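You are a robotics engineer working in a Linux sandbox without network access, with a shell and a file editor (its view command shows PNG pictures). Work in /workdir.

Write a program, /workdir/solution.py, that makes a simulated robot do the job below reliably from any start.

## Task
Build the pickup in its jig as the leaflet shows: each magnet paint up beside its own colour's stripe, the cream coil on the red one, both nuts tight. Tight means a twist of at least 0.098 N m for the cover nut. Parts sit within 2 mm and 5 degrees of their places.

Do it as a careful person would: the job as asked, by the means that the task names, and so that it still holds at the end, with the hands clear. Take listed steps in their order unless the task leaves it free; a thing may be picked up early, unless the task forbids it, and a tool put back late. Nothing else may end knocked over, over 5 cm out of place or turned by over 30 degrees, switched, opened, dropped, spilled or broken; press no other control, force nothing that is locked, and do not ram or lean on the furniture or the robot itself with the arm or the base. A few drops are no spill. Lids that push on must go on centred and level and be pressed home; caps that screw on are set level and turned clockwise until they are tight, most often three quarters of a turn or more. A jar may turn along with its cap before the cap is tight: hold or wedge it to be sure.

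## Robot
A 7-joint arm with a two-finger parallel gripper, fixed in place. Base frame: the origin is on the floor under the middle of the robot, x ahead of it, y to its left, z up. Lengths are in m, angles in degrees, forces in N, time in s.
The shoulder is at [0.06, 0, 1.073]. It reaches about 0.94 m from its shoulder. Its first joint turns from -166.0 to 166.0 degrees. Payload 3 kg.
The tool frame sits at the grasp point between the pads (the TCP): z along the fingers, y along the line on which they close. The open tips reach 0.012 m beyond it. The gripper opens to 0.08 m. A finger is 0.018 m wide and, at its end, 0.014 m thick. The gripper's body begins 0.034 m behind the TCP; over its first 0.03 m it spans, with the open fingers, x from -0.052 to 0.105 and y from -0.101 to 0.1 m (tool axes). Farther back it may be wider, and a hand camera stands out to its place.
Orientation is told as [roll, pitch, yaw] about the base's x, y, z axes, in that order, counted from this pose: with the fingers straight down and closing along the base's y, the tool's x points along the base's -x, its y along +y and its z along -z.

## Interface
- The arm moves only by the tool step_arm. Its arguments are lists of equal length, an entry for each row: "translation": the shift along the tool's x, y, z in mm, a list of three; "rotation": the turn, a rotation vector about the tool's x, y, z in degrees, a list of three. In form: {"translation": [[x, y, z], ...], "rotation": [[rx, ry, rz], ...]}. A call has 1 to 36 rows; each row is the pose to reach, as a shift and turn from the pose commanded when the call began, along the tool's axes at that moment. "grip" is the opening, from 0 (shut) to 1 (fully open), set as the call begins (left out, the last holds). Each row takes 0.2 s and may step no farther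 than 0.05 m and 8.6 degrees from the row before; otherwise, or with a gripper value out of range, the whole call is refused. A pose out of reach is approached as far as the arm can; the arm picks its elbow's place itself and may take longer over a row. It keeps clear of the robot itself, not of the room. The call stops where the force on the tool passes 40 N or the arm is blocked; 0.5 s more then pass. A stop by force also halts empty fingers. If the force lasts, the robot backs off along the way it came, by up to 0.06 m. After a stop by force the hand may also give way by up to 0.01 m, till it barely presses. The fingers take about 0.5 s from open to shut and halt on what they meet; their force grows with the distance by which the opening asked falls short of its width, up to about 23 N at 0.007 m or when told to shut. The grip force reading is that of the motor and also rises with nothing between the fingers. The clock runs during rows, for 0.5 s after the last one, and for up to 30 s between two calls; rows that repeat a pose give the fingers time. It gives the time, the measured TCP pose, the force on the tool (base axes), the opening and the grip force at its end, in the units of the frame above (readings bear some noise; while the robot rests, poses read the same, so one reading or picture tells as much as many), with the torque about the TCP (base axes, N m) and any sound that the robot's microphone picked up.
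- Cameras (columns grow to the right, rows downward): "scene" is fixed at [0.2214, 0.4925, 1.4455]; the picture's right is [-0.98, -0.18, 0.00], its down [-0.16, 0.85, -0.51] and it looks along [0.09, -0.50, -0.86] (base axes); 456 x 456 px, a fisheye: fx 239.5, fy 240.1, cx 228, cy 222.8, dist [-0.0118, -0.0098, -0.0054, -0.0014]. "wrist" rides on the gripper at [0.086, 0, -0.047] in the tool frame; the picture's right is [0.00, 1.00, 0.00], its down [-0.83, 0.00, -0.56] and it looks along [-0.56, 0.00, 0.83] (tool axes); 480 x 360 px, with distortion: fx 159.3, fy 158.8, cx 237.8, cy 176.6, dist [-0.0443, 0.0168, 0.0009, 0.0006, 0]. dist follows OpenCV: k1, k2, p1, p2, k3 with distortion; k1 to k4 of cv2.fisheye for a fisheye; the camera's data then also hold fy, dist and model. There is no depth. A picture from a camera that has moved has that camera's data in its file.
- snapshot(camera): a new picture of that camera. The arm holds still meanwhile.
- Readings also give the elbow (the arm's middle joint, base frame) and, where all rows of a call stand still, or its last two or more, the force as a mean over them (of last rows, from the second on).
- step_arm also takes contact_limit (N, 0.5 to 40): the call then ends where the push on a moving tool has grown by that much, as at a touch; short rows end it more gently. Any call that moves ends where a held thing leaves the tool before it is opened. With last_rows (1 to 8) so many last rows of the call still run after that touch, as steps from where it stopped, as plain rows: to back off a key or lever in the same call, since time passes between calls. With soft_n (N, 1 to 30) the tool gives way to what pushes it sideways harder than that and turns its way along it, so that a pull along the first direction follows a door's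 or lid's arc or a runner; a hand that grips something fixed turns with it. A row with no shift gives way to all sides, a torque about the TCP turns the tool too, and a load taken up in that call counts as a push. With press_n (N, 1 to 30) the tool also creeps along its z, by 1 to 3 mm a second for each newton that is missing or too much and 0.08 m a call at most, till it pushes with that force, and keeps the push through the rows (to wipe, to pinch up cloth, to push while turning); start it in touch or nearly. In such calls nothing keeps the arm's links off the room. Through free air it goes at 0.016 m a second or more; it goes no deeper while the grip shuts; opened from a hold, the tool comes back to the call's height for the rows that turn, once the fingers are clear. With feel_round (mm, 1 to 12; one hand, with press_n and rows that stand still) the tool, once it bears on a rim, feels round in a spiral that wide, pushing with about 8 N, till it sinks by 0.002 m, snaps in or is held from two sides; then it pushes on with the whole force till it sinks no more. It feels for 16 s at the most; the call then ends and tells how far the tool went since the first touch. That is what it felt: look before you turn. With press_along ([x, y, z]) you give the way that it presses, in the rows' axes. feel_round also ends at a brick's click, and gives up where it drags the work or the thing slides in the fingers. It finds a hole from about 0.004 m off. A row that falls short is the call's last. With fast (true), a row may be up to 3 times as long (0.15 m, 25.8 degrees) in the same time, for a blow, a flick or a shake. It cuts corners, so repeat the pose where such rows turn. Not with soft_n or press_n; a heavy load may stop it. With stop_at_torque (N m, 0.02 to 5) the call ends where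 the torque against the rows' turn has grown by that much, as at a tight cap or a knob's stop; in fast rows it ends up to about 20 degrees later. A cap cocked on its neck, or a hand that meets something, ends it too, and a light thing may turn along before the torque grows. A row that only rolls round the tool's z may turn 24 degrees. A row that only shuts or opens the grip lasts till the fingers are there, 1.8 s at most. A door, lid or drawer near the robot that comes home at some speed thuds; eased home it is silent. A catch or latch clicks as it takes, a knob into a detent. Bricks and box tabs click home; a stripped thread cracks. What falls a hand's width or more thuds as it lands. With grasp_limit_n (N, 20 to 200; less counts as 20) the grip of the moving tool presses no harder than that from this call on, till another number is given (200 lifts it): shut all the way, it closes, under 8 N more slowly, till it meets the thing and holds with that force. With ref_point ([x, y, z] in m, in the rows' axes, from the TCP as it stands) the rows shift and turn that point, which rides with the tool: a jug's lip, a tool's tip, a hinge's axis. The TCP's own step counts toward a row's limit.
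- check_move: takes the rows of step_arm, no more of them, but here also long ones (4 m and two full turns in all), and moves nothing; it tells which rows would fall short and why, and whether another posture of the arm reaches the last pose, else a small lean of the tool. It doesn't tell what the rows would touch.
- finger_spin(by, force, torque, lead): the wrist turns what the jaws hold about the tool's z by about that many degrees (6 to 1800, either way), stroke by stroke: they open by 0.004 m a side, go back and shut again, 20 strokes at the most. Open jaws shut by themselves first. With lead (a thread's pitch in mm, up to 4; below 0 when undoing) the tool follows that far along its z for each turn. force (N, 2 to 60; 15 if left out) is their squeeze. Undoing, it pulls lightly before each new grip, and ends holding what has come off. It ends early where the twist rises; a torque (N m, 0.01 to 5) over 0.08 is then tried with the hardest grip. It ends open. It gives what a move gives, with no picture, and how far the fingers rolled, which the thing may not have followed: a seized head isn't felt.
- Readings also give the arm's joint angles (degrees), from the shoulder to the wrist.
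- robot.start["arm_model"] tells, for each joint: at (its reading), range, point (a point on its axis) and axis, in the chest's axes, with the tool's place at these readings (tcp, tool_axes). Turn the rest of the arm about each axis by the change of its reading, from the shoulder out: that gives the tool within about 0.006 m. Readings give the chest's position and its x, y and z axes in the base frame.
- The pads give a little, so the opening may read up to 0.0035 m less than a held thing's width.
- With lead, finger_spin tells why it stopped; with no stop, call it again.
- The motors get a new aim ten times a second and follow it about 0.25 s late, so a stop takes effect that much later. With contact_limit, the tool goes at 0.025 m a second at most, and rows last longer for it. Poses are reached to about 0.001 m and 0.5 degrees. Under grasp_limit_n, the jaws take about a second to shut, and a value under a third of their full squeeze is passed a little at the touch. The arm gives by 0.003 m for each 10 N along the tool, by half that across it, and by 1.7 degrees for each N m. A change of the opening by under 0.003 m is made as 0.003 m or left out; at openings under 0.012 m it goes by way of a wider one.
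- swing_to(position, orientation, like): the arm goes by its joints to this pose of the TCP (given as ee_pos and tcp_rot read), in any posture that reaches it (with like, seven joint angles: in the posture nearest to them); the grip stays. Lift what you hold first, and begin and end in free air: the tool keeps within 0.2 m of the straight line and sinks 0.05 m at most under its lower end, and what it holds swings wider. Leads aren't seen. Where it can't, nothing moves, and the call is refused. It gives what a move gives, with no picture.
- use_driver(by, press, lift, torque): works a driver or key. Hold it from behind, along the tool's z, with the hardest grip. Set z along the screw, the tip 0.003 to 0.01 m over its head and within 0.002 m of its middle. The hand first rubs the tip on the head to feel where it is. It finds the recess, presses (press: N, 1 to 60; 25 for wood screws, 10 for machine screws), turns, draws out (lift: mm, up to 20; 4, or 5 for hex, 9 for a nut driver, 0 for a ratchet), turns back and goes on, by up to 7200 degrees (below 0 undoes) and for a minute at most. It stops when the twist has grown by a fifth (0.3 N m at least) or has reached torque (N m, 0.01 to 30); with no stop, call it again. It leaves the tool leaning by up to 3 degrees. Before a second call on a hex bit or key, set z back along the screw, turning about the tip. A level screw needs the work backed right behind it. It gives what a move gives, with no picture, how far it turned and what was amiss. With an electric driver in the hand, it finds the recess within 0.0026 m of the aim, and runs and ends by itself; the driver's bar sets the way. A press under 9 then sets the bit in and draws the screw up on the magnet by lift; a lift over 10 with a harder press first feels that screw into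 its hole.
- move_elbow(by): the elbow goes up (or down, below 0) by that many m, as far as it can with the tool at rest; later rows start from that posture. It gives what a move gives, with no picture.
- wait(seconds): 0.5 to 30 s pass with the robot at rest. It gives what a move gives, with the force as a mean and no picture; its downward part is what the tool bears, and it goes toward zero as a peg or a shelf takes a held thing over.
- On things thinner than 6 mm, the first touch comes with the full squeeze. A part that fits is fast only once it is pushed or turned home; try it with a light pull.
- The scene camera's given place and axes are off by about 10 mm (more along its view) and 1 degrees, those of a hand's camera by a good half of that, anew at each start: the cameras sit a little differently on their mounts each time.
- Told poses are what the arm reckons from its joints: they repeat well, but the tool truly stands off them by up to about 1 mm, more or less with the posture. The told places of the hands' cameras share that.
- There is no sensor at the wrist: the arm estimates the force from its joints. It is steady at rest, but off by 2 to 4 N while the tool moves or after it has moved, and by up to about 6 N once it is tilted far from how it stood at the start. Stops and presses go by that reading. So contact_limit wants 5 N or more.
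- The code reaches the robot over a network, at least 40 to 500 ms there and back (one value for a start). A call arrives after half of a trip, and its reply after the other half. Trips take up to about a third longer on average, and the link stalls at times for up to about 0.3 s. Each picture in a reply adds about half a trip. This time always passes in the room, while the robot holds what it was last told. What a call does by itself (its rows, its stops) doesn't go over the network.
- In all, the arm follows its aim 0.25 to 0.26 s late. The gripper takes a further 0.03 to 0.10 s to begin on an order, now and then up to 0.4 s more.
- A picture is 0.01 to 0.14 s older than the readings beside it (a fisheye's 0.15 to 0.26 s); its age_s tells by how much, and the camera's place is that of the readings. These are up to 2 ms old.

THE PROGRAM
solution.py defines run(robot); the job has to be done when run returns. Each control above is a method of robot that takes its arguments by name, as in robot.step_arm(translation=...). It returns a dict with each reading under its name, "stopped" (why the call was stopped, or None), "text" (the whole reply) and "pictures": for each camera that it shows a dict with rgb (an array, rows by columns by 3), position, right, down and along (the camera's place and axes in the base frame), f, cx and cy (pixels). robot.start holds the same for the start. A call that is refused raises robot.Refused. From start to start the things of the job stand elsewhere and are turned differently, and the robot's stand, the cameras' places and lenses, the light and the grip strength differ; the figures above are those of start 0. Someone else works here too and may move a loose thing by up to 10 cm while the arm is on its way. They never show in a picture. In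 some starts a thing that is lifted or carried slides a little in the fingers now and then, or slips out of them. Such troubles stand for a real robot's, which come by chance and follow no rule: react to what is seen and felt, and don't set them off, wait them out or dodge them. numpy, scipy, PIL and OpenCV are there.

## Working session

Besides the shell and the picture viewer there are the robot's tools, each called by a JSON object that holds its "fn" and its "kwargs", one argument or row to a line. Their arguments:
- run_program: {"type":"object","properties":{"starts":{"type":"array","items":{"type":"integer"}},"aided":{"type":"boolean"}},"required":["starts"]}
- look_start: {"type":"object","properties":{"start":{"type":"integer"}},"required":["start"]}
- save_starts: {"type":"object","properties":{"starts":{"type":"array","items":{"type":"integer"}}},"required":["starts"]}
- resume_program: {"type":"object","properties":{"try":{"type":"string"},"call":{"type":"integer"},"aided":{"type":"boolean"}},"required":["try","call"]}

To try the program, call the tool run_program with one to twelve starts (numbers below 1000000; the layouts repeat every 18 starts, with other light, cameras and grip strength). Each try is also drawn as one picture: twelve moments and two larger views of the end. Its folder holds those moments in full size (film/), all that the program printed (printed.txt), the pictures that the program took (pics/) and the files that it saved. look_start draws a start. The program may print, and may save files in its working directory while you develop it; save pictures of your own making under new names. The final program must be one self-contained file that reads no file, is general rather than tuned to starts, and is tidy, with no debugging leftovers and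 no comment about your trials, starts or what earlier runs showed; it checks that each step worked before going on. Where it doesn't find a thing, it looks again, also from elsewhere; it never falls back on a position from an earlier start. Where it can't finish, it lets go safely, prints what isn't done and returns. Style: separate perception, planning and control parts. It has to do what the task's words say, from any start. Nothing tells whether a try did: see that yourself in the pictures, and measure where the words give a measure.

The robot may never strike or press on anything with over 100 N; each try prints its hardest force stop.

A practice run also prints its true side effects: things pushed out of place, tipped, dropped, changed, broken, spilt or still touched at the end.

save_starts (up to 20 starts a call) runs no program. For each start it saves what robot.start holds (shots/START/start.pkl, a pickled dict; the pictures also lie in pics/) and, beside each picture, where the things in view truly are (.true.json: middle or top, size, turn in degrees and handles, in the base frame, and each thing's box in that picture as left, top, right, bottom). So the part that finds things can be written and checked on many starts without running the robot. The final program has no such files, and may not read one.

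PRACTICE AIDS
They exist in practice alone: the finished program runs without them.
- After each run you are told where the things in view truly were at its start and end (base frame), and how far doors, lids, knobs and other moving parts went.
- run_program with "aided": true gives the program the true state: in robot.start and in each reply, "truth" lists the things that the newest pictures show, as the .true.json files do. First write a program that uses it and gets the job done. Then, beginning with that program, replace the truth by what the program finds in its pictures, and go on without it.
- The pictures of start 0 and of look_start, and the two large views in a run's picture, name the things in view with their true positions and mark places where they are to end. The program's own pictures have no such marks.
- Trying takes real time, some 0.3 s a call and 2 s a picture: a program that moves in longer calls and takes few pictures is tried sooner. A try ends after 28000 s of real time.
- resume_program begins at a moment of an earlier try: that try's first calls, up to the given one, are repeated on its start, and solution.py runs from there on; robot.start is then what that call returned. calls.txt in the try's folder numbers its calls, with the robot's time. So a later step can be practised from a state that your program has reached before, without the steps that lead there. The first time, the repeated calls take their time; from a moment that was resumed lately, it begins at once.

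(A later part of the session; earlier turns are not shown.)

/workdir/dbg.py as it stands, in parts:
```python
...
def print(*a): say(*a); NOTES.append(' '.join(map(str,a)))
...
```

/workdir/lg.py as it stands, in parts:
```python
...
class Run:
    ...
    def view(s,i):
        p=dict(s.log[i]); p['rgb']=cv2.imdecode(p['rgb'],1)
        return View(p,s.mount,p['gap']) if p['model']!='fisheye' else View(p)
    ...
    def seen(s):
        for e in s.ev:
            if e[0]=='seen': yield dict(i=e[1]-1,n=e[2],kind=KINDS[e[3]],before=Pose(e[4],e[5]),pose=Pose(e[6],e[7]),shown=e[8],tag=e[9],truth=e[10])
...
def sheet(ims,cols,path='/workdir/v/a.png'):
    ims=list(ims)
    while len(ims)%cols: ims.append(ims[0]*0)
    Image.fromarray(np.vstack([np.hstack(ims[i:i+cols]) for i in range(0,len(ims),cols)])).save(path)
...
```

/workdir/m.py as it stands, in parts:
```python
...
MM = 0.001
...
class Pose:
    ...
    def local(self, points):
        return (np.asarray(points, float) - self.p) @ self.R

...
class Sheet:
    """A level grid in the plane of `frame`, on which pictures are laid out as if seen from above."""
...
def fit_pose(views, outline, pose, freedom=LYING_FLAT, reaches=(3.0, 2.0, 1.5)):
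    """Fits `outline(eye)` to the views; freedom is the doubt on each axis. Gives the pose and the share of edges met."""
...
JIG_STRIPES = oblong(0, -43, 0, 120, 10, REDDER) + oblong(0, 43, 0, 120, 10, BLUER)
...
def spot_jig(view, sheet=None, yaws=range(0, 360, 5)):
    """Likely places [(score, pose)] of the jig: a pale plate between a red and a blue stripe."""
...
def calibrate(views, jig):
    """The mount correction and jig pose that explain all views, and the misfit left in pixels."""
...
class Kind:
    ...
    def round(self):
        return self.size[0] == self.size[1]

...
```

```bash
cd /workdir && cat src/p6_lost.py src/p8_arm.py
```

```text
# ======================================================================================
# Perception: a part that has fallen, and may lie any way up and on anything
# ======================================================================================

BARE, WOODEN, WORK, UNKNOWN = range(4)


@dataclass
class Fallen:
    kind: Kind
    middle: Pose
    paint_down: bool = False

    @staticmethod
    def like(thing):
        """The same for a part that is known."""
        middle = thing.pose.lifted(thing.kind.half[2])
        return Fallen(POLE, Pose(middle.p, middle.R @ turn("y", 90))) if thing.kind is LYING_POLE else Fallen(thing.kind, middle)

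    @property
    def skin(self):
        return self.middle.at(self.kind.skin()[0])

    @property
    def lie(self):
        """One of "upright", "sideways" and "askew"."""
        slopes = np.degrees(np.arccos(np.minimum(np.abs(self.middle.R[2]), 1)))
        leeway = 25 if self.kind.small else 10
        if slopes[2] < leeway:
            return "upright"
        return "sideways" if (slopes[2] > 90 - leeway if self.kind.round else slopes[1] < leeway) else "askew"

    @property
    def on_bench(self):
        return self.lie != "askew" and self.middle.p[2] < BENCH_Z + self.kind.half[2 if self.lie == "upright" else 1] + 3 * MM

    @property
    def to_be_tipped(self):
        """A nut on its side falls onto its face if it is let go at a slant."""
        return self.kind is NUT and self.lie == "sideways"

    @property
    def yaw(self):
        """The heading of its length."""
        return bearing(self.middle.R[:, 2 if self.kind.round else 0])

    def is_at(self, seat):
        """Whether it may have dropped into a seat; of a pole in its hole too little shows to tell how it stands."""
        off = flat_distance(self.middle.p, seat.p)
        if self.kind.small:
            return off < 6 * MM
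        return off < 2.5 * MM and abs(wrap(self.yaw - seat.yaw, 180)) < 4 and self.lie == "upright" and not self.paint_down

    def thing(self):
        """The level part that stands for it."""
        kind = LYING_POLE if self.kind is POLE and self.lie != "upright" else self.kind
        foot = BENCH_Z if self.on_bench else self.skin[:, 2].min()
        return Thing(kind, Pose.level(self.middle.p, self.yaw).at_height(foot), 3.0)


@dataclass
class Record:
    """Views of the jig from a time when the work was in order, and the loose parts that stood on it then."""
    views: list
    strays: list


class Witness:
    """One view's evidence on a sheet: 1 where it shows something that shouldn't be there, -1 where it doesn't."""

    def __init__(self, view, earlier, sheet, heights, labels):
        self.view, self.sheet, self.eye = view, sheet, view.camera.p
        self.foot = sheet.index(self.eye)
        self.depth, label = self.cast(heights, labels)
        colours, seen = sheet.lay(view)
        tint = tint_of(cv2.GaussianBlur(colours, (0, 0), 0.7))
        seen &= np.linalg.norm(sheet.points - self.eye, axis=-1) < 0.36
        self.evidence = np.zeros(seen.shape, np.float32)
        for plain, leeway in ((BARE, 0.1), (WOODEN, 0.2)):
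            cells = seen & sheet.shrunk(label == plain, 2 * MM)
            if cells.any():
                stray = np.linalg.norm((tint[cells] - np.median(tint[cells], 0))[:, 1:], axis=1)
                self.evidence[cells] = 2 * ramp(stray, leeway, 2 * leeway) - 1
        if earlier:
            cells = seen & ~sheet.shrunk(label != WORK, 2 * MM) & sheet.shrunk(label != UNKNOWN, 2 * MM)
            before = tint_of(cv2.GaussianBlur(sheet.lay(earlier)[0], (0, 0), 0.7))
            jostled = np.clip(tint, cv2.erode(before, sheet.disc(2 * MM)), cv2.dilate(before, sheet.disc(2 * MM)))
            self.evidence[cells] = sum(ramp(np.linalg.norm((tint - was)[cells] * (1, 2, 2), axis=1), 0.1, 0.3)
                                       for was in (before, jostled)) - 1
        self.evidence = cv2.GaussianBlur(self.evidence, (0, 0), 1.0)

    def nearness(self, z):
        return (self.eye[2] - z) / (self.eye[2] - BENCH_Z)

    def cast(self, heights, labels):
        """The height and label at which each line of sight first meets something known."""
        depth, label = np.full(heights.shape, BENCH_Z), labels.copy()
        for z in BENCH_Z + np.r_[1.5:50:1.5, 55:140:10] * MM:
            scale = self.nearness(z)
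            there, what = (cv2.warpAffine(layer, np.c_[scale * np.eye(2), (1 - scale) * self.foot], heights.shape[::-1],
                                          flags=cv2.INTER_NEAREST | cv2.WARP_INVERSE_MAP) for layer in (heights, labels))
            depth[there >= z], label[there >= z] = z, what[there >= z]
        return depth, label

    def says(self, points):
        """The evidence for each point; none where it would be hidden."""
        cells = self.sheet.cells(self.foot + (self.sheet.index(points) - self.foot) / self.nearness(points[..., 2:]))
        return self.evidence[cells] * (points[..., 2] > self.depth[cells] - 1.5 * MM)


class Search:
    """Fits a part's body to all that the views show beyond what is known to be there."""

    def __init__(self, survey, sheet, views, work_views, record):
        self.sheet = sheet
        self.heights = survey.ground[survey.sheet.cells(survey.sheet.index(sheet.points))].astype(np.float32)
        labels = np.where(np.abs(self.heights - BENCH_Z) < MM, BARE, UNKNOWN).astype(np.uint8)
        for thing in survey.things + record.strays:
            label = WORK if thing.kind is JIG or thing in survey.built else WOODEN if thing.kind in (HOLDER, REST) else UNKNOWN
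            for cells, top in thing.plan(sheet):
                cells &= self.heights < top
                self.heights[cells], labels[cells] = top, label
        pairs = [(view, None) for view in views] + list(zip(work_views, record.views))
        self.witnesses = [witness for witness in (Witness(*pair, sheet, self.heights, labels) for pair in pairs)
                          if witness.evidence.any()]

    def shown(self, skin, middles, axes):
        """For each placement, the areas (mm2) of its outlines that the views bear out, and that they speak of at all."""
        points, normals = (np.einsum("hij,nj->hni", axes, vectors).astype(np.float32) for vectors in skin)
        points += middles[:, None]
        borne, spoken = 0.0, 1.0
        for witness in self.witnesses:
            towards = witness.eye - middles
            areas = np.maximum(np.einsum("hni,hi->hn", normals, towards / np.linalg.norm(towards, axis=1, keepdims=True)), 0)
            evidence = witness.says(points) * areas
            borne, spoken = borne + evidence.sum(1), spoken + np.abs(evidence).sum(1)
        return borne, spoken

    def rate(self, kind, middles, axes):
        """High where the body fills what is shown and stands free of the rest."""
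        return 1.4 * self.shown(kind.skin(), middles, axes)[0] - 0.4 * self.shown(kind.skin(3.0), middles, axes)[0]

    def resting(self, kind, middles, axes):
        """The middles at the heights at which the bodies bear on what is under them."""
        points = np.einsum("hij,nj->hni", axes, kind.skin(-1.5)[0])
        under = self.heights[self.sheet.cells(self.sheet.index(points + middles[:, None]))]
        return np.c_[middles[:, :2], (np.maximum(under, BENCH_Z) - points[..., 2]).max(1) + 1.5 * MM]

    def seeds(self, kind):
        """Rough placements (middles, axes), the likeliest first."""
        points = np.dstack([self.sheet.points[..., :2], np.maximum(self.heights, BENCH_Z)])
        votes = np.max([sum(witness.says(points + rise * MM * UP) for witness in self.witnesses) for rise in (5, 14)], 0)
        votes = cv2.GaussianBlur(votes.astype(np.float32), (0, 0), 0.6 * kind.half[1] / self.sheet.cell)
        spots = [points[spot] for _, spot in self.sheet.peaks(votes, 40, 0.8 * kind.half[1])]
        ways = [turn("xz", (roll, yaw)) for roll in (0, 90) for yaw in range(0, 180, 30 if kind.round else 12)]
        middles, axes = map(np.array, zip(*product(spots, ways)))
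        middles = self.resting(kind, middles, axes)
        order = np.argsort(-self.shown(kind.skin(), middles, axes)[0])
        return middles[order], axes[order]

    def refine(self, kind, start, level):
        """Climbs from a placement to the best one near it, tipping it or not; gives its rating and the placement."""
        chance, best, middle, axes, sunk = np.random.default_rng(0), -np.inf, start.p, start.R, 0.0
        reach = kind.half[1:].max() / 2
        swing = reach / kind.half[[1, 0, 0]].clip(kind.half[2])
        for spread in np.geomspace(1, 0.1, 12):
            steps = spread * chance.normal(size=(50, 6)) * (chance.random((50, 6)) < 0.6)
            if level:
                tried, sinks = Rotation.from_rotvec(steps[:, 5:] * swing[2] * UP).as_matrix() @ axes, 0 * steps[:, 2]
            else:
                tried, sinks = axes @ Rotation.from_rotvec(steps[:, 3:] * swing).as_matrix(), sunk + steps[:, 2] * reach / 2
            middles = self.resting(kind, middle + steps[:, :3] * reach, tried) - sinks[:, None] * UP
            ratings = self.rate(kind, middles, tried) - 15 * np.abs(sinks) / MM
            if ratings[k := ratings.argmax()] > best:
                best, middle, axes, sunk = ratings[k], middles[k], tried[k], sinks[k]
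        return best, Pose(middle, axes)

    def find(self, kind, seats=()):
        """The part as it lies, or None; `seats` are the places into which it may have dropped."""
        starts = []
        for start in map(Pose, *self.seeds(kind)):
            if len(starts) < 4 and all(flat_distance(start.p, other.p) > 2 * kind.half[1]
                                       or abs(start.R[:, 2] @ other.R[:, 2]) < 0.6 for other in starts):
                starts.append(start)
        level = [self.refine(kind, start, True) for start in starts]
        tipped = [self.refine(kind, start, False) for _, start in level]
        seated = [(self.rate(kind, place.p[None], place.R[None])[0], place)
                  for place in (seat.lifted(kind.half[2]) for seat in seats)]
        middle = max(((favour * rating, pose) for favour, found in ((1.15, seated), (1.1, level), (1, tipped))
                      for rating, pose in found), key=lambda entry: entry[0])[1]
        (borne,), (spoken,) = self.shown(kind.skin(), middle.p[None], middle.R[None])
        if borne < max(0.25 * spoken, 3 * kind.half[0] * kind.half[1] / MM ** 2):
            return None
        return Fallen(kind, middle, kind in MAGNETS and not self.shows_paint(kind, middle))

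    def shows_paint(self, magnet, middle):
        top = middle.p + magnet.half[2] * UP + np.linspace(-0.03, 0.03, 7)[:, None] * middle.R[:, 0]
        tints = [tint_of(witness.view.sample(witness.view.project(top[None]))[0, witness.view.sees(top)])
                 - witness.view.bench_tint for witness in self.witnesses]
        return materials_of(np.vstack(tints))["red" if magnet is RED_MAGNET else "blue"].mean() > 0.4
# ======================================================================================
# Control: the arm
# ======================================================================================

class Setback(Exception):
    """A step didn't go as planned; the message tells what was seen or felt."""


class Missing(Setback):
    """A part isn't where it was last seen."""


class Astray(Setback):
    """A part isn't in the fingers or in its seat, but somewhere near `place`."""

    def __init__(self, message, kind, place):
        super().__init__(message)
        self.kind, self.place = kind, place


class Arm:
    """Moves the tool through poses given in the frame that the hand camera's readings define."""

    def __init__(self, robot):
        self.robot = robot
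        self.reply = robot.start
        self.mount = np.zeros(7)
        self.load = None    # the part in the fingers, in the tool's frame
        self.load_gap = 0.0
        self.aim = self.reading()
        self.offset = View(robot.start["pictures"]["wrist"]).tool.p - self.aim.p

    def reading(self):
        return Pose(np.array(self.reply["ee_pos"], float), turn("xyz", self.reply["tcp_rot"]) @ FINGERS_DOWN)

    @property
    def pose(self):
        """Where the tool is told to be."""
        return self.aim.shifted(self.offset)

    @property
    def gap(self):
        """The fingers' opening in mm."""
        return self.reply["finger_gap"] / MM

    def snapshot(self, camera="wrist"):
        picture = self.robot.snapshot(camera=camera)["pictures"][camera]
        return View(picture, self.mount, self.gap * MM) if camera == "wrist" else View(picture)

    def look(self):
        """A picture from rest in free air; it also tells how far the tool stands off its aim."""
        view = self.snapshot()
        error = view.tool.p - self.pose.p
        self.offset = self.offset + error * max(0.5, 1 - 0.6 * MM / (np.linalg.norm(error) + 1e-9))
        return view

    def look_from(self, pose):
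        self.move(reachable(pose, 12 * MM))
        return self.look()

    def follow(self, poses, **options):
        """Runs rows through the poses; False if the arm stopped on the way or fell short."""
        poses = [self.pose, *map(reachable, poses)]
        poses = [pose for start, end in zip(poses, poses[1:]) for pose in line(start, end, 0.045)]
        for first in range(0, len(poses), 36):
            aims = [pose.shifted(-self.offset) for pose in poses[first:first + 36]]
            rows = [self.aim.inverse() @ aim for aim in aims]
            self.reply = self.robot.step_arm(
                translation=[(row.p / MM).tolist() for row in rows],
                rotation=[Rotation.from_matrix(row.R).as_rotvec(degrees=True).tolist() for row in rows], **options)
            reached = self.reading()
            arrived = not self.reply["stopped"] and np.linalg.norm(reached.p - aims[-1].p) < 8 * MM
            arrived = arrived and reached.angle_to(aims[-1]) < 3
            self.aim = aims[-1] if arrived else reached
            self.check_load()
            if not arrived:
                return False
        return True

    def check_load(self):
        if self.load and (self.gap < self.load_gap - 4 or "left the tool" in (self.reply["stopped"] or "")):
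            load, self.load = self.load, None
            raise Astray(f"the {load.kind.name} has slipped from the fingers", load.kind, self.pose.at(load.pose.p))

    def go(self, poses, **options):
        if not self.follow(poses + poses[-1:], **options):
            raise Setback(self.reply["stopped"] or "the arm fell short of its aim")

    def move(self, target, step=0.03, **options):
        self.go(line(self.pose, target, step), **options)

    def set_gap(self, gap):
        self.load = None
        self.follow([self.pose] * 3, grip=min(1.0, gap * MM / FULL_GAP))

    def grip(self, tool, opening, widths, name):
        """Goes down round a part and shuts the fingers on it; gives the tool's pose as it then is."""
        self.follow([tool.at_height(self.pose.p[2])] * 3, grip=opening * MM / FULL_GAP)
        if self.lower(tool).tool.p[2] > tool.p[2] + 2 * MM:
            raise Setback(f"the fingers met something over the {name}")
        self.set_gap(0)
        if not widths[0] < self.gap < widths[1]:
            raise Setback(f"the fingers shut to {self.gap:.0f} mm on the {name}")
        self.load_gap = self.gap
        return self.snapshot().tool

    def lower(self, target, limit=8):
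        """Goes slowly down to the target or to a touch, and gives the view from where it ends."""
        above = target.at_height(self.pose.p[2])
        if not self.follow(line(self.pose, above) + line(above, target, 3 * MM) + [target], contact_limit=limit):
            self.aim = target.shifted(-self.offset).at_height(self.aim.p[2])
        return self.snapshot()

    def feel_in(self):
        """Feels round with what the fingers hold till it sinks into or onto its place; gives the view from there."""
        self.follow([self.pose] * 3, press_n=6, feel_round=3)
        self.aim = self.reading()
        return self.snapshot()

    def spin_down(self):
        """Runs the nut between the fingers down its stud, by more than all its turns or till it keeps resisting."""
        wrist, rolled, resisted = self.reply["joint angles"][6], 0, 0
        while rolled < 360 * NUT_TURNS and resisted < 2:
            self.reply = self.robot.finger_spin(by=720, force=15, torque=1.5 * NUT_TORQUE, lead=NUT_PITCH)
            self.aim = self.reading()
            if "hold nothing" in self.reply["text"]:
                raise Setback("there is no nut between the fingers")
            rolled += self.reply["fingers rolled"]
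            resisted = resisted + 1 if self.reply["fingers rolled"] < 700 else 0
        self.roll(wrist - self.reply["joint angles"][6])

    def roll(self, angle, **options):
        """Turns the tool about its own axis, clockwise as seen from behind."""
        angles = np.linspace(0, angle, int(abs(angle) / 8) + 2)[1:]
        return self.follow([self.pose @ Pose.level([0, 0, 0], by) for by in angles], **options)

    def wring(self, start, opening, **options):
        """One tightening stroke with the hardest grip; True if the torque ends it."""
        self.move(start)
        self.set_gap(0)
        self.roll(90, **options)
        stopped = self.reply["stopped"] or ""
        self.set_gap(opening)
        return "torque" in stopped

    def screw(self, seated, opening):
        """Screws a nut on till the pads slide round it; True if it then bears more than the torque asked."""
        start, self.load = self.pose.at_height(seated.p[2]), None
        self.spin_down()
        for _ in range(2):
            self.wring(start, opening)
        return any(self.wring(start, opening, stop_at_torque=1.15 * NUT_TORQUE) for _ in range(4))

    def swing(self, pose, joints):
        """Goes by the joints to a pose, in the posture nearest to `joints`; False where there is no such way."""
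        angles = Rotation.from_matrix(pose.R @ FINGERS_DOWN).as_euler("xyz", degrees=True)
        try:
            self.reply = self.robot.swing_to(position=pose.p.tolist(), orientation=angles.tolist(),
                                             like=[float(angle) for angle in joints])
        except self.robot.Refused:
            return False
        self.aim = self.reading()
        return not self.reply["stopped"]

    def pose_at(self, joints):
        model = self.robot.start["arm_model"]
        pose = Pose(np.array(model["tcp"], float), np.array(model["tool_axes"], float).T)
        for at, point, axis, angle in reversed(list(zip(model["at"], model["point"], model["axis"], joints))):
            spin = Rotation.from_rotvec(np.array(axis) / np.linalg.norm(axis) * (angle - at), degrees=True).as_matrix()
            pose = Pose(np.array(point) - spin @ point, spin) @ pose
        return pose.lifted(SHOULDER[2])

    def reach_out(self, target):
        """Takes the working posture, elbow up, at a pose high over the bench; if need be by way of standing tall."""
        way = bearing(target.p - SHOULDER)
        posture = np.array([way, 0, 0, 125, 0, 60, 0])
        if self.swing(target, posture):
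            return
        folded = np.array(self.reply["joint angles"], float)
        postures = [folded, np.r_[folded[:3], 50, folded[4:]], np.array([way, -10, 0, 50, 0, 90, 0]), posture]
        for (before, after), share in product(zip(postures, postures[1:]), (1 / 3, 2 / 3, 1)):
            joints = before + (after - before) * share
            self.swing(self.pose_at(joints), joints)
        if not self.swing(target, posture):
            raise Setback("the arm finds no way over the bench")
```

```bash
cd /workdir && cat src/p7_plan.py; cat lg.py
```

```text
# ======================================================================================
# Planning: the leaflet's steps, and how the parts are held (mm)
# ======================================================================================

@dataclass(frozen=True, eq=False)
class Seat:
    """One part's place in the pickup, and the way in."""
    kind: Kind
    at: tuple        # in the jig's frame
    tip: float       # the fingertips over the part's underside
    hover: float     # the part over its place for the last look
    release: float   # the part over its place as the fingers open; a neighbour may keep them from going lower
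    opening: float   # of the fingers as they let go


BUILD = [
    Seat(BASEPLATE, (0, 0, 0), 7, 9, -0.5, 64),
    Seat(RED_MAGNET, (0, -ROW_Y, 2), 1.5, 18, -0.5, 28),
    Seat(BLUE_MAGNET, (0, ROW_Y, 2), 2.5, 18, 4.3, 28),
    Seat(BLACK_COIL, (0, ROW_Y, 8), 7, 12, -0.5, 28),
    Seat(CREAM_COIL, (0, -ROW_Y, 8), 10.5, 18, 4.3, 28),
    *[Seat(POLE, (x, y, 8), 13, 23, 8, 15) for x in HOLE_XS for y in (ROW_Y, -ROW_Y)],
    Seat(COVER, (0, 0, 8.5), 7, 22, -1, 68),
    *[Seat(NUT, (x, 0, 25), 4, 16, 0, 26) for x in STUD_XS],
]


NUT_TORQUE, NUT_PITCH, NUT_TURNS = 0.098, 0.7, 6.6


@dataclass(frozen=True)
class Handling:
    width: float     # between the pads
    opening: float   # of the fingers on the way down
    tips: tuple      # heights of the fingertips over the underside, best first
    fitting: list    # places of the fingers (x, y, yaw) from which the part can go into its seat
    spare: list      # further ones, good for moving it


def along(*offsets):
    return [(x, 0, yaw) for x in offsets for yaw in (0, 180)]


def around(*offsets):
    return [(*(offset * heading(yaw))[:2], yaw) for offset in offsets for yaw in range(0, 360, 15)]


HANDLING = {
    BASEPLATE: Handling(52.6, 66, (7, 10.5), along(-26, 26), along(-38, 38)),
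    **dict.fromkeys(MAGNETS, Handling(22, 31, (1.5,), along(0), along(-13, 13))),
    **dict.fromkeys(COILS, Handling(22.4, 33, (7, 10.5), along(0), along(-18, 18))),
    COVER: Handling(57.6, 70, (7, 13.4), along(0), along(-20, 20)),
    POLE: Handling(9.5, 21, (13,), around(0), around(-4, 4)),
    LYING_POLE: Handling(9.5, 19, (1.8,), [], along(0, -5, 5)),
    NUT: Handling(15, 26, (4,), around(0), around(-4, 4)),
    REST: Handling(8, 20, (8,), [], [(x, y, yaw) for x in (-29, 29) for y in (-46, -30, 0, 30, 46) for yaw in (90, 270)]),
}

# A lying pole is taken with the tool leaning one way and stood up with it leaning the other.
SCOOP_LEAN, STAND_LEAN = 40, -50
SCOOP_AT = np.array([7.8, 0.0, 16.4]) * MM
# A magnet is turned over in the same way, by one end; it then pivots on this point of the pads, in the tool's frame.
PAD_CORNER = np.array([-6.5, 0.0, 9.5]) * MM


# ======================================================================================
# Planning: reach and room
# ======================================================================================

def wrist_turn(tool):
    """The tool's heading from the line out of the shoulder, unwrapped as the wrist's range has it."""
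    return wrap(tool.yaw - bearing(tool.p - SHOULDER) - 45) + 45


def reach_left(tool):
    """How much farther the arm could stretch with the tool at this pose."""
    wrist, axis = tool.p - SHOULDER, tool.R[:, 2]
    return 0.719 - np.hypot(wrist @ axis - 0.207, np.linalg.norm(np.cross(wrist, axis)) - 0.088)


def strain(tool):
    """The cost of a pose to the arm; infinite where it can't be taken."""
    if reach_left(tool) < 4 * MM or not -108 < wrist_turn(tool) < 198:
        return np.inf
    return 0.3 * ((wrist_turn(tool) - 45) / 150) ** 2 + np.exp(-reach_left(tool) / (8 * MM))


def reachable(tool, spare=3 * MM):
    """The pose, drawn in towards the shoulder as far as the arm needs."""
    while reach_left(tool) < spare:
        tool = tool.shifted(MM * (SHOULDER - tool.p) / np.linalg.norm(SHOULDER - tool.p))
    return tool


def line(start, end, step=0.03):
    """Poses from just after `start` to `end`, each within a row's limits of the one before."""
    swing = Rotation.from_matrix(start.R.T @ end.R).as_rotvec()
    count = int(np.ceil(max(np.linalg.norm(end.p - start.p) / step, start.angle_to(end) / 8.2, 1e-6)))
    return [Pose(start.p + (end.p - start.p) * k / count, start.R @ Rotation.from_rotvec(swing * k / count).as_matrix())
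            for k in range(1, count + 1)]


def riders(rest, things):
    """The magnets that lie on the rest."""
    return [thing for thing in things if thing.kind in MAGNETS and flat_distance(thing.pose.p, rest.pose.p) < 0.06]


def centred(pose, kind):
    """A part's pose in the tool's frame, once the pads have squared it between them."""
    middle, axes = pose.at(kind.half[2] * UP), pose.R
    if not kind.round:
        axes = Rotation.align_vectors([[0, np.sign(axes[1, 1]), 0]], [axes[:, 1]])[0].as_matrix() @ axes
    return Pose(middle * (1, 0, 1) - axes @ (kind.half[2] * UP), axes)


class Hand:
    """The room that the hand takes: its body, the fingers' sweep from `width` to `opening` (mm), and its load."""

    def __init__(self, opening, width=None, load=None):
        inner, outer = (opening if width is None else width) / 2, opening / 2
        boxes = [((-35, -105, -250), (35, 105, -31)), ((-55, -53, -250), (108, 53, -31))]
        for side, (half, thickness, end) in product((-1, 1), ((9, 14, TIP / MM), (10, 19, 2), (12, 28, -8))):
            low, high = sorted((side * inner, side * (outer + thickness)))
            boxes.append(((-half, low, -250), (half, high, end)))
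        self.low, self.high = np.array(boxes, float).transpose(1, 0, 2) * MM
        self.corners = np.array([(x, y, high[2]) for low, high in zip(self.low, self.high)
                                 for x in (low[0], high[0]) for y in (low[1], high[1])])
        self.load = load

    def gaps(self, tool, points):
        """The distance from each box to the nearest of the points."""
        local = tool.local(points)[:, None]
        gaps = np.linalg.norm(local - np.clip(local, self.low, self.high), axis=2).min(0, initial=1.0)
        if self.load:
            local = (tool @ self.load.pose).local(points)
            far = np.array([self.load.kind.size[0] / 2, self.load.kind.size[1] / 2, 250]) * MM
            beyond = local - np.clip(local, far * (-1, -1, 0), far)
            gaps = np.append(gaps, np.linalg.norm(beyond, axis=1).min(initial=1.0))
        return gaps


class Planner:
    """Chooses grasps, viewpoints, free spots and routes on a surveyed bench."""

    def __init__(self, survey):
        self.survey = survey
        self.bench = survey.sheet.frame

    def obstacles(self, but=(), near=None):
        points = np.vstack([self.survey.clutter] + [thing.pose.at(thing.kind.tops)
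                                                    for thing in self.survey.things if thing not in but])
        return points if near is None else points[np.linalg.norm((points - near)[:, :2], axis=1) < 0.21]

    def crowding(self, tool, hand, points, least=1 * MM):
        """The cost of the hand's nearness to the points; infinite where it comes nearer than `least` to them or the bench."""
        corners = tool.at(hand.corners)
        if (corners[self.survey.depth(corners) > 0, 2] < BENCH_Z + least).any():
            return np.inf
        lowest = min(corners[:, 2].min(), (tool @ hand.load.pose).p[2] if hand.load else np.inf)
        near = (points[:, 2] > lowest - 0.015) & (np.abs(points - tool.p)[:, :2].max(1) < 0.16)
        gaps = hand.gaps(tool, points[near])
        return np.exp(-gaps / (3 * MM)).sum() if gaps.min() >= least else np.inf

    def cheapest(self, options, hand, points, least=1 * MM):
        """The best tool pose of options [(cost, pose)], or None."""
        best, best_cost = None, np.inf
        for cost, tool in sorted(((cost + strain(tool), tool) for cost, tool in options), key=lambda option: option[0]):
            if cost < best_cost and (cost := cost + self.crowding(tool, hand, points, least)) < best_cost:
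                best, best_cost = tool, cost
        return best

    def best_grasp(self, thing, options, but=()):
        """The best of the options, as the tool's pose in the thing's frame; None if there is no room or reach."""
        handling = HANDLING[thing.kind]
        tool = self.cheapest([(cost, thing.pose @ grasp) for cost, grasp in options],
                             Hand(handling.opening, handling.width), self.obstacles([thing, *but], thing.pose.p))
        return tool and thing.pose.inverse() @ tool

    @staticmethod
    def grasp_at(handle, tip, pitch=0.0, roll=0.0):
        x, y, yaw = handle
        axes = turn("z", yaw) @ FINGERS_DOWN @ turn("yx", (pitch, roll))
        return Pose(np.array([x, y, tip]) * MM - TIP * axes[:, 2], axes)

    def fitting_grasp(self, thing, seat, place):
        """A level grasp from which the thing can go straight to its place."""
        grasps = [self.grasp_at(handle, seat.tip) for handle in HANDLING[thing.kind].fitting]
        return self.best_grasp(thing, [(strain(self.tool_at(place, seat.kind, grasp)), grasp) for grasp in grasps])

    def any_grasp(self, thing, but=()):
        """A grasp that is good for moving the thing; the tool leans if it must."""
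        handling = HANDLING[thing.kind]
        rolls = (0, -6, 6, -12, 12) if thing.kind in MAGNETS else (0,)
        options = []
        for handle, tip, pitch, roll in product(handling.fitting + handling.spare, handling.tips, range(-30, 43, 6), rolls):
            cost = 0.3 * (handle in handling.spare) + (tip != handling.tips[0]) + abs(pitch) / 15 + abs(roll) / 6
            tip = max(tip, 1.8 + 9 * abs(np.sin(np.radians(pitch))) * (thing.kind not in MAGNETS))
            options.append((cost, self.grasp_at(handle, tip, pitch, roll)))
        return self.best_grasp(thing, options, but)

    def scoop(self, pole):
        """The leaning grasp from which a lying pole can be stood up."""
        return self.best_grasp(pole, [(0, Pose.level([0, 0, 0], yaw) @ Pose.tool(SCOOP_AT, 0, SCOOP_LEAN)) for yaw in (0, 180)])

    def blocker(self, thing):
        """A loose part without which the thing could be grasped."""
        near = [other for other in self.survey.loose if other is not thing and other.kind is not REST
                and flat_distance(other.pose.p, thing.pose.p) < 0.15]
        near.sort(key=lambda other: flat_distance(other.pose.p, thing.pose.p))
        return near[0] if near and self.any_grasp(thing, but=near) else None

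    def tool_at(self, place, kind, grasp):
        """The tool's pose that puts a part, so grasped, in its place."""
        if kind.round:
            turns = [self.bench.yaw + 180 - (place @ grasp).yaw]
        else:
            turns = [0] if kind in COILS else [0, 180]
        return min((place @ Pose.level([0, 0, 0], yaw) @ grasp for yaw in turns), key=strain)

    def viewpoint(self, thing, yaw):
        """A tool pose from which the camera looks down on the thing from close by."""
        top, options = thing.pose.at_height(thing.top).p, []
        for spin, ahead, height, lean in product(range(-180, 180, 30), np.arange(-0.1, 0.12, 0.03),
                                                 (0.045, 0.07, 0.1, 0.14), (0, 35)):
            tool = Pose.tool(top + ahead * heading(yaw + spin) + height * UP, yaw + spin, lean)
            _, down, away = (tool @ Pose(CAMERA_AT, CAMERA_AXES)).local(top)
            if -0.8 < down / away < 0.6:
                options.append((abs(spin) / 120 + 20 * abs(0.05 - ahead) + 15 * height + lean / 35, tool))
        return self.cheapest(options, Hand(FULL_GAP / MM), self.obstacles(near=top), least=10 * MM)

    def overlook(self, place, yaw):
        """A tool pose with the camera over a place and looking nearly straight down."""
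        options = []
        for spin, height in product(range(-180, 180, 30), (0.16, 0.2, 0.24)):
            tool = Pose.tool(np.zeros(3), yaw + spin, 25)
            options.append((abs(spin) / 60 + 25 * height, tool.shifted(place + height * UP - tool.at(CAMERA_AT))))
        return self.cheapest(options, Hand(FULL_GAP / MM), self.obstacles(near=place), least=10 * MM)

    def probe(self, thing):
        """The tool's pose with the shut fingertips on the middle of a seated part."""
        tool = Pose.tool(thing.pose.p, self.bench.yaw + 180)
        points = np.vstack([self.obstacles(near=tool.p), thing.pose.at(thing.kind.tops)])
        under = points[(np.abs(tool.local(points))[:, :2] < (9 * MM, 14 * MM)).all(1)]
        return tool.at_height(under[:, 2].max() + TIP)

    def above(self, tool, hand, least):
        """The tool lifted by `least`, or by as much more as the hand needs to be clear."""
        points = self.obstacles(near=tool.p)
        poses = [tool.lifted(by) for by in np.arange(least, 0.3, 0.004)]
        return next((pose for pose in poses if self.crowding(pose, hand, points, 5 * MM) < np.inf), poses[-1])

    def free_spots(self, kind, near, yaws):
        """Poses on the bare bench with room round a part, the handiest first."""
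        tree = KDTree(self.obstacles()[:, :2])
        rim = kind.tops[::max(1, len(kind.tops) // 60)]
        spots = []
        for x, y, yaw in product(np.arange(-0.36, 0.34, 0.015), np.arange(-0.21, 0.12, 0.015), yaws):
            spot = self.bench @ Pose.level([x, y, 0], yaw)
            if self.survey.depth(spot.p) > 0.04 and flat_distance(spot.p, SHOULDER) < 0.74:
                room = tree.query(spot.at(rim)[:, :2], distance_upper_bound=0.05)[0].min()
                if room > 0.015:
                    spots.append((flat_distance(spot.p, near) - 15 * min(room, 0.045), spot))
        return [spot for _, spot in sorted(spots, key=lambda entry: entry[0])]

    def put_down(self, load, near, suits=lambda thing: True):
        """The tool's pose that sets the load down where it has room, and if possible where it `suits` what follows."""
        handling, points, grasp = HANDLING[load.kind], self.obstacles(), load.pose.inverse()
        hand = Hand(handling.opening, handling.width)
        yaws = range(0, 360, 90)
        fallback = None
        for spot in self.free_spots(load.kind, near, yaws)[:200]:
            tool = spot @ grasp
            if strain(tool) < 0.4 and self.crowding(tool.lifted(0.012), hand, points, 6 * MM) < np.inf:
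                if suits(Thing(load.kind, spot)):
                    return tool
                fallback = fallback or tool
        return fallback

    def stand_up(self, load, near):
        """The tool's pose that stands a scooped pole by the front edge, with the camera hanging over that edge."""
        front, options = self.survey.sheet.y[self.survey.front], []
        for x in np.arange(-0.4, 0.36, 0.02):
            tool = Pose.tool(np.zeros(3), self.bench.yaw + 90, STAND_LEAN)
            foot = (tool @ load.pose).at(np.array([(-10, 0, 4.75), (10, 0, 4.75)]) * MM)
            tool = tool.shifted(self.bench.at([x, front + 0.048, 0]) - foot[foot[:, 2].argmin()])
            options.append((flat_distance(tool.p, near) + 10 * max(0.0, 0.5 - flat_distance(tool.p, SHOULDER)), tool))
        return self.cheapest(options, Hand(40, 0), self.obstacles(), least=1 * MM)

    def slide(self, rest):
        """Where the rest can be slid to bring its magnets nearer."""
        tree = KDTree(self.obstacles([rest, *riders(rest, self.survey.loose)])[:, :2])
        for distance, veer in product((0.065, 0.05, 0.035), (0, -20, 20, -40, 40)):
            shift = distance * heading(bearing(SHOULDER - rest.pose.p) + veer)
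            if all(tree.query((rest.pose.at(REST.tops) + share * shift)[:, :2])[0].min() > 5 * MM for share in (0.5, 1)):
                return rest.pose.shifted(shift)
        return None

    def rough_grasp(self, fallen):
        """A nearly upright grasp on a fallen part: the tool's pose, and the part's width and the fingers' opening (mm)."""
        kind, points, options = fallen.kind, self.obstacles(near=fallen.middle.p), []
        step = {"upright": 30, "sideways": 90}.get(fallen.lie, 180) if kind.round else 180
        best_lean = -18 if fallen.to_be_tipped else 0
        offsets = (0, -5, 5) if kind.small else (-28, 28, -38, 38) if kind is BASEPLATE else (0, -14, 14, -28, 28)
        for spin, along in product(range(0, 360, step), offsets):
            frame = Pose.level(fallen.middle.p, fallen.yaw + spin) @ Pose.level([along * MM, 0, 0])
            x, y, z = frame.local(fallen.skin).T / MM
            y, z = y[np.abs(x) < 9], z[np.abs(x) < 9]
            width, flank = np.ptp(y), min(z[y < y.min() + 0.5].max(), z[y > y.max() - 0.5].max())
            for depth, play, lean in product((7, 4.5, 2.8), (12, 7, 4), (0, -18, 18, 36)):
                tool = Pose.tool(frame.at(np.array([0, y.min() + width / 2, flank - depth]) * MM), frame.yaw, lean)
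                lowest = BENCH_Z + (1.5 + 9 * abs(tool.R[2, 0])) * MM
                tool = tool.at_height(max(tool.p[2], lowest)).shifted(-TIP * tool.R[:, 2])
                cost = (abs(along) * MM / kind.half[0] + 3 / depth + 10 / play + abs(lean - best_lean) / 15
                        + 2 * (step == 90 and spin % 180 > 0))
                options.append((cost + strain(tool), tool, width, width + play))
        return next((grasp for cost, *grasp in sorted(options, key=lambda option: option[0]) if cost < np.inf
                     and grasp[2] * MM < FULL_GAP and self.crowding(grasp[0], Hand(grasp[2], grasp[1]), points) < np.inf), None)

    @staticmethod
    def rough_load(fallen, tool):
        """What stands for a roughly held part when it is set down: its flattest way, unless it is to tip over."""
        body = tool.local(fallen.skin)
        tips = np.array([(x, 0, TIP + MM) for x in (-9 * MM, 9 * MM)])
        leans = [SCOOP_LEAN] if fallen.to_be_tipped else range(-15, SCOOP_LEAN, 5)
        held = min((Pose.tool(np.zeros(3), 0, lean) for lean in leans),
                   key=lambda pose: np.ptp(pose.at(body)[:, 2]) + 0.02 * MM * pose.tilt)
        foot = np.r_[held.at(body.mean(0))[:2], held.at(np.vstack([body, tips]))[:, 2].min()]
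        return Thing(fallen.kind, held.shifted(-foot).inverse())

    def drag(self, fallen):
        """The tool's pose with the shut fingertips on a fallen part, and the shift that draws it free or lays it flat."""
        skin, points = fallen.skin, self.obstacles(near=fallen.middle.p)
        options = []
        for yaw, ahead, aside in product(range(0, 360, 30), (0, -5, 5), (0, -9, 9)):
            tool = Pose.tool(fallen.middle.p + (ahead * heading(yaw) + aside * heading(yaw + 90)) * MM, yaw)
            under = skin[(np.abs(tool.local(skin))[:, :2] < (9 * MM, 14 * MM)).all(1)]
            options.append(((abs(ahead) + abs(aside)) / 10, tool.at_height(under[:, 2].max() + TIP)))
        barriers = KDTree(self.obstacles()[:, :2][~((BENCH_Z < (z := self.obstacles()[:, 2])) & (z < skin[:, 2].min() + 2 * MM))])
        spins = range(0, 360, 30) if fallen.lie != "sideways" or fallen.kind.round else (-90, 90)
        way = max((heading(fallen.yaw + spin) for spin in spins), key=lambda way: sum(
            np.minimum(barriers.query((skin + by * way)[:, :2])[0], 0.015).mean() for by in (0.01, 0.02, 0.03)))
        return self.cheapest(options, Hand(0), points, 0.5 * MM), 0.03 * way

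    def end_grasp(self, magnet):
        """The leaning grasp from which a magnet can be turned over."""
        held = Pose.tool(np.zeros(3), 0, SCOOP_LEAN)
        held = held.shifted(np.array([38, 0, 5.3]) * MM - held.at(PAD_CORNER))
        return self.best_grasp(magnet, [(0, Pose.level([0, 0, 0], yaw) @ held) for yaw in (0, 180)])

    def somersault(self, magnet):
        """The tool's poses that stand a magnet, held by one end, on the other and lay it down on its back; and that place."""
        def holding(spot, angle, lean, radius):
            tool = Pose.tool(np.zeros(3), spot.yaw, lean)
            corner = np.array([48 + radius * np.cos(np.radians(angle)), 0, radius * np.sin(np.radians(angle))]) * MM
            return tool.shifted(spot.at(corner) - tool.at(PAD_CORNER))

        points, hand = self.obstacles(), Hand(36, 22)
        for spot in self.free_spots(magnet.kind, magnet.pose.p, range(0, 360, 45))[:600]:
            poses = [holding(spot, 95, lean, 106) for lean in np.linspace(SCOOP_LEAN, -55, 13)]
            poses += [holding(spot, 95, -55, radius) for radius in np.linspace(102, 84.5, 7)]
            poses += [holding(spot, angle, lean, 84.5) for angle, lean in np.linspace((95, -55), (170, -10), 26)]
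            if all(strain(pose) < 0.5 and self.crowding(pose, hand, points, 4 * MM) < np.inf for pose in poses[::-3]):
                return poses, spot
        return None

    def route(self, start, end, hand):
        """The lowest way between two poses that keeps clear of everything; None if there is none."""
        spin = wrist_turn(end) - wrist_turn(start) + wrap(bearing(end.p - SHOULDER) - bearing(start.p - SHOULDER))
        unspun = Pose(end.p, turn("z", -spin) @ end.R)
        count = int(np.ceil(max(np.linalg.norm(end.p - start.p) / 0.015, (abs(spin) + start.angle_to(unspun)) / 4, 1)))
        lean = Rotation.from_matrix(start.R.T @ unspun.R).as_rotvec()
        points = self.obstacles()
        for height in np.arange(min(start.p[2], end.p[2]), BENCH_Z + 0.4, 0.008):
            first, last = (pose.at_height(max(height, pose.p[2])) for pose in (start, end))
            way = [reachable(Pose(first.p + (last.p - first.p) * share,
                                  turn("z", spin * share) @ start.R @ Rotation.from_rotvec(lean * share).as_matrix()))
                   for share in np.linspace(0, 1, count + 1)]
            if all(self.crowding(pose, hand, points, 10 * MM) < np.inf for pose in way):
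                return line(start, first) + way[:-1:2] + [last] + line(last, end)
        return None


import pickle,glob,sys,time
import numpy as np, cv2
from PIL import Image
import m
from m import *
np.set_printoptions(suppress=True,precision=3,linewidth=200)
KINDS={k.name:k for k in vars(m).values() if isinstance(k,Kind)}
NAME={BASEPLATE:'baseplate',RED_MAGNET:'red magnet',BLUE_MAGNET:'blue magnet',CREAM_COIL:'cream coil',BLACK_COIL:'black coil',COVER:'pickup cover',REST:'magnet rest',HOLDER:'pole holder',NUT:'cover nut',POLE:'pole piece',LYING_POLE:'pole piece'}
class Run:
    def __init__(s,n,start=None):
        s.dir=sorted(glob.glob(f'/workdir/runs/{n:03d}_start{"*" if start is None else start}'))[0] if isinstance(n,int) else n
        s.log,s.ev=pickle.load(open(s.dir+'/log.pkl','rb'))
        j=[e for e in s.ev if e[0]=='jig']
        s.mount,s.jig=(j[-1][1],Pose.level(j[-1][2],j[-1][3])) if j else (np.zeros(7),None)
    def view(s,i):
        p=dict(s.log[i]); p['rgb']=cv2.imdecode(p['rgb'],1)
        return View(p,s.mount,p['gap']) if p['model']!='fisheye' else View(p)
    def load(s,i):
        l=s.log[i]['load']; return l and Thing(KINDS[l[0]],Pose(l[1],l[2]))
    def seen(s):
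        for e in s.ev:
            if e[0]=='seen': yield dict(i=e[1]-1,n=e[2],kind=KINDS[e[3]],before=Pose(e[4],e[5]),pose=Pose(e[6],e[7]),shown=e[8],tag=e[9],truth=e[10])
def crop(view,p,half=24,zoom=6,marks=(),gain=1.0,label=None):
    c=np.round(view.project(np.array(p))).astype(int)
    M=np.array([[zoom,0,zoom*(half-c[0])+zoom/2-.5],[0,zoom,zoom*(half-c[1])+zoom/2-.5]],float)
    im=cv2.warpAffine(np.clip(view.rgb*gain,0,255).astype(np.uint8),M,(2*half*zoom,)*2,flags=cv2.INTER_CUBIC)
    for pts,col in marks:
        for q in view.project(np.array(pts)).reshape(-1,2): cv2.circle(im,tuple(np.round(M[:,:2]@q+M[:,2]).astype(int)),1,col,-1)
    im=np.ascontiguousarray(im[::-1,::-1])
    if label is not None: cv2.putText(im,str(label),(3,14),0,0.45,(255,255,0),1)
    return im
def sheet(ims,cols,path='/workdir/v/a.png'):
    ims=list(ims)
    while len(ims)%cols: ims.append(ims[0]*0)
    Image.fromarray(np.vstack([np.hstack(ims[i:i+cols]) for i in range(0,len(ims),cols)])).save(path)
def survey_of(r,i,built=()):
    e=[e for e in r.ev if e[0]=='survey' and e[1]<=i+1][-1]
    S=Survey.__new__(Survey); S.sheet=Sheet(bench_frame(r.jig),0.51,0.30,1.5*MM); S.ground,S.front=e[2],e[3]
    S.things=[Thing(KINDS[n],Pose(p,R),b) for n,p,R,b in e[4]]
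    S.built=[t for t in S.things if t.kind is not JIG and t.belief==1 and flat_distance(t.pose.p,r.jig.p)<0.07]
    return S
```

```bash
cd /workdir && ls runs | tail -20; head -40 runs/027_start117/trace.txt; ls runs/027_start117; ls shots | head -50
```

```text
021_start1
022_start1
023_start1
024_start1
025_start2
025_start3
025_start4
025_start5
025_start6
025_start9
026_start108
026_start4
027_start108
027_start109
027_start110
027_start111
027_start113
027_start114
027_start116
027_start117
[0|-1] recover
[0|-1]  measure_jig
[29|13] Setback: the pictures of the jig don't agree
[29|13] recover
[29|13]  measure_jig
[58|27] Setback: the pictures of the jig don't agree
[58|27] recover
[58|27]  measure_jig
[84|37] Setback: the jig isn't to be seen
[84|37] recover
[84|37]  measure_jig
[110|50] Setback: the pictures of the jig don't agree
[110|50] recover
[110|50]  measure_jig
[136|63] Setback: the pictures of the jig don't agree
[136|63] recover
[136|63]  measure_jig
[162|76] Setback: the pictures of the jig don't agree
[163|76] Not done: baseplate, red magnet, blue magnet, black coil, cream coil, pole piece, pole piece, pole piece, pole piece, pole piece, pole piece, pole piece, pole piece, pole piece, pole piece, cover, nut, nut
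calls.txt
film
film.png
log.pkl
pics
printed.txt
solution.py
trace.txt
0
1
10
11
12
13
14
15
16
17
2
3
4
5
6
7
8
9
```

```bash
cd /workdir && cat > t50.py <<'E'
from lg import *
r=Run(27,117)
for i,p in enumerate(r.log[:16]): print(i,p['tag'],p['model'],p.get('age_s'),np.round(p['position'],3))
ims=[cv2.resize(np.clip(r.view(i).rgb,0,255).astype(np.uint8),(480,360)) for i in range(1,13)]
sheet(ims,4)
E
python t50.py
```

```text
0 recover/measure_jig radial 0.038 [0.09  0.345 1.042]
1 recover/measure_jig fisheye 0.209 [0.061 0.654 1.298]
2 recover/measure_jig radial 0.024 [0.304 0.424 1.097]
3 recover/measure_jig radial 0.034 [0.224 0.536 1.097]
4 recover/measure_jig radial 0.048 [0.327 0.517 0.939]
5 recover/measure_jig radial 0.043 [0.379 0.569 0.912]
6 recover/measure_jig radial 0.041 [0.348 0.538 0.86 ]
7 recover/measure_jig radial 0.043 [0.315 0.506 0.848]
8 recover/measure_jig radial 0.039 [0.363 0.603 0.864]
9 recover/measure_jig radial 0.048 [0.322 0.578 0.899]
10 recover/measure_jig radial 0.045 [0.388 0.512 0.898]
11 recover/measure_jig radial 0.045 [0.414 0.552 0.864]
12 recover/measure_jig radial 0.041 [0.243 0.603 0.943]
13 recover/measure_jig radial 0.049 [0.397 0.446 0.944]
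14 recover/measure_jig radial 0.023 [0.397 0.446 0.944]
15 recover/measure_jig fisheye 0.193 [0.061 0.654 1.298]
```

View /workdir/v/a.png

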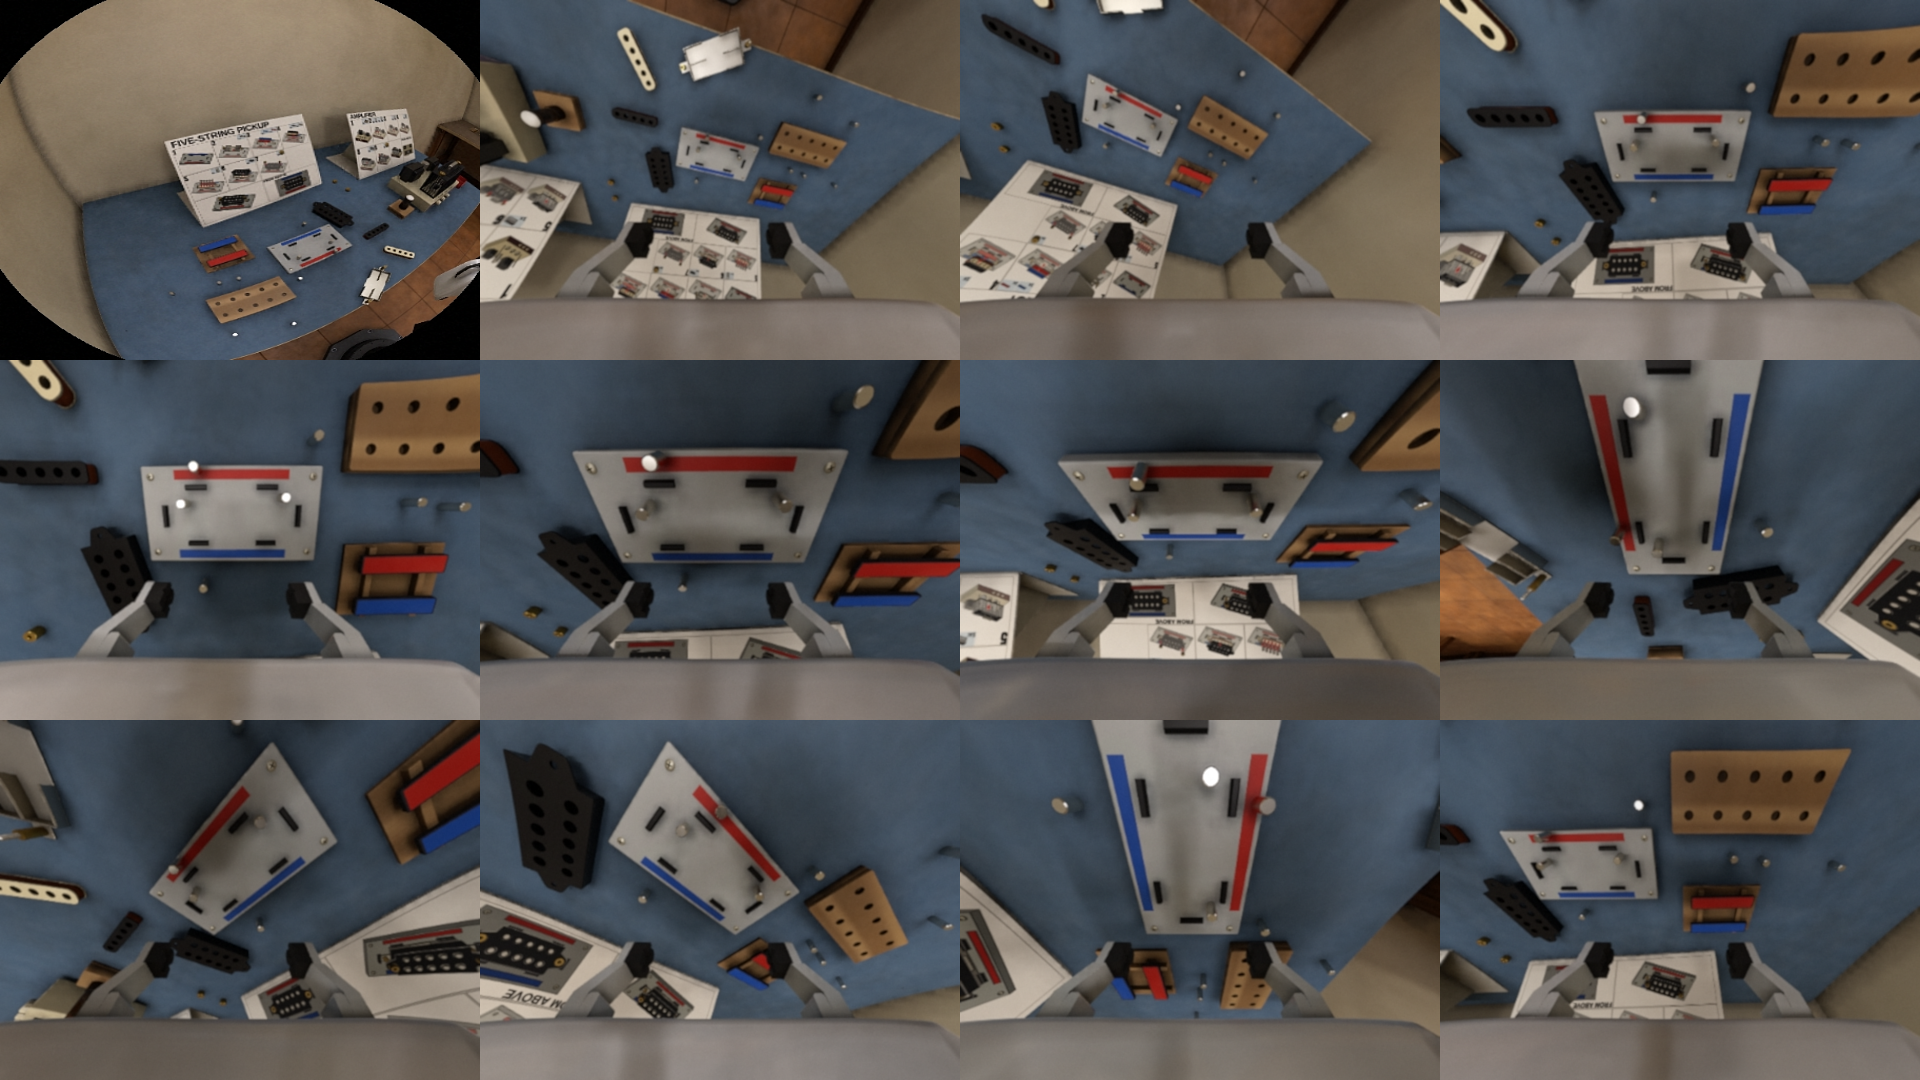

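```bash
cd /workdir && cat > t51.py <<'E'
from lg import *
r=Run(27,117)
t=[t for p in r.log[:14] for t in p['truth'] or [] if 'jig' in t['name']][0]; print(t)
for k in (2,3):
    v=r.view(k); seen=spot_jig(v); print([(round(s,2),p.p,p.yaw) for s,p in seen])
    jig,met=fit_pose([v], lambda eye: JIG_STRIPES, seen[0][1], (10, 10, 0, 0, 0, 5), (5, 3, 2)); print(jig.p,jig.yaw,met)
views=[r.view(i) for i in range(4,14)]
for view in views:
    s,rough = spot_jig(view, Sheet(jig, 0.14, 0.1, 1.5 * MM), range(-6, 7, 2))[0]
    pose, met = fit_pose([view], lambda eye: JIG_STRIPES, rough, (10, 10, 10, 1, 1, 5), (7, 5, 3, 2))
    print(round(s,2),jig.local(rough.p)*1000,round(rough.yaw-jig.yaw,1),jig.local(pose.p)*1000,round(pose.yaw-jig.yaw,1),round(met,2))
print(calibrate(views,jig))
print({k:r.log[4][k] for k in ('f','fy','cx','cy','dist')})
E
python t51.py
```

```text
Traceback (most recent call last):
  File "/workdir/t51.py", line 3, in <module>
    t=[t for p in r.log[:14] for t in p['truth'] or [] if 'jig' in t['name']][0]; print(t)
      ~~~~~~~~~~~~~~~~~~~~~~~~~~~~~~~~~~~~~~~~~~~~~~~~~~~~~~~~~~~~~~~~~~~~~~~^^^
IndexError: list index out of range
```

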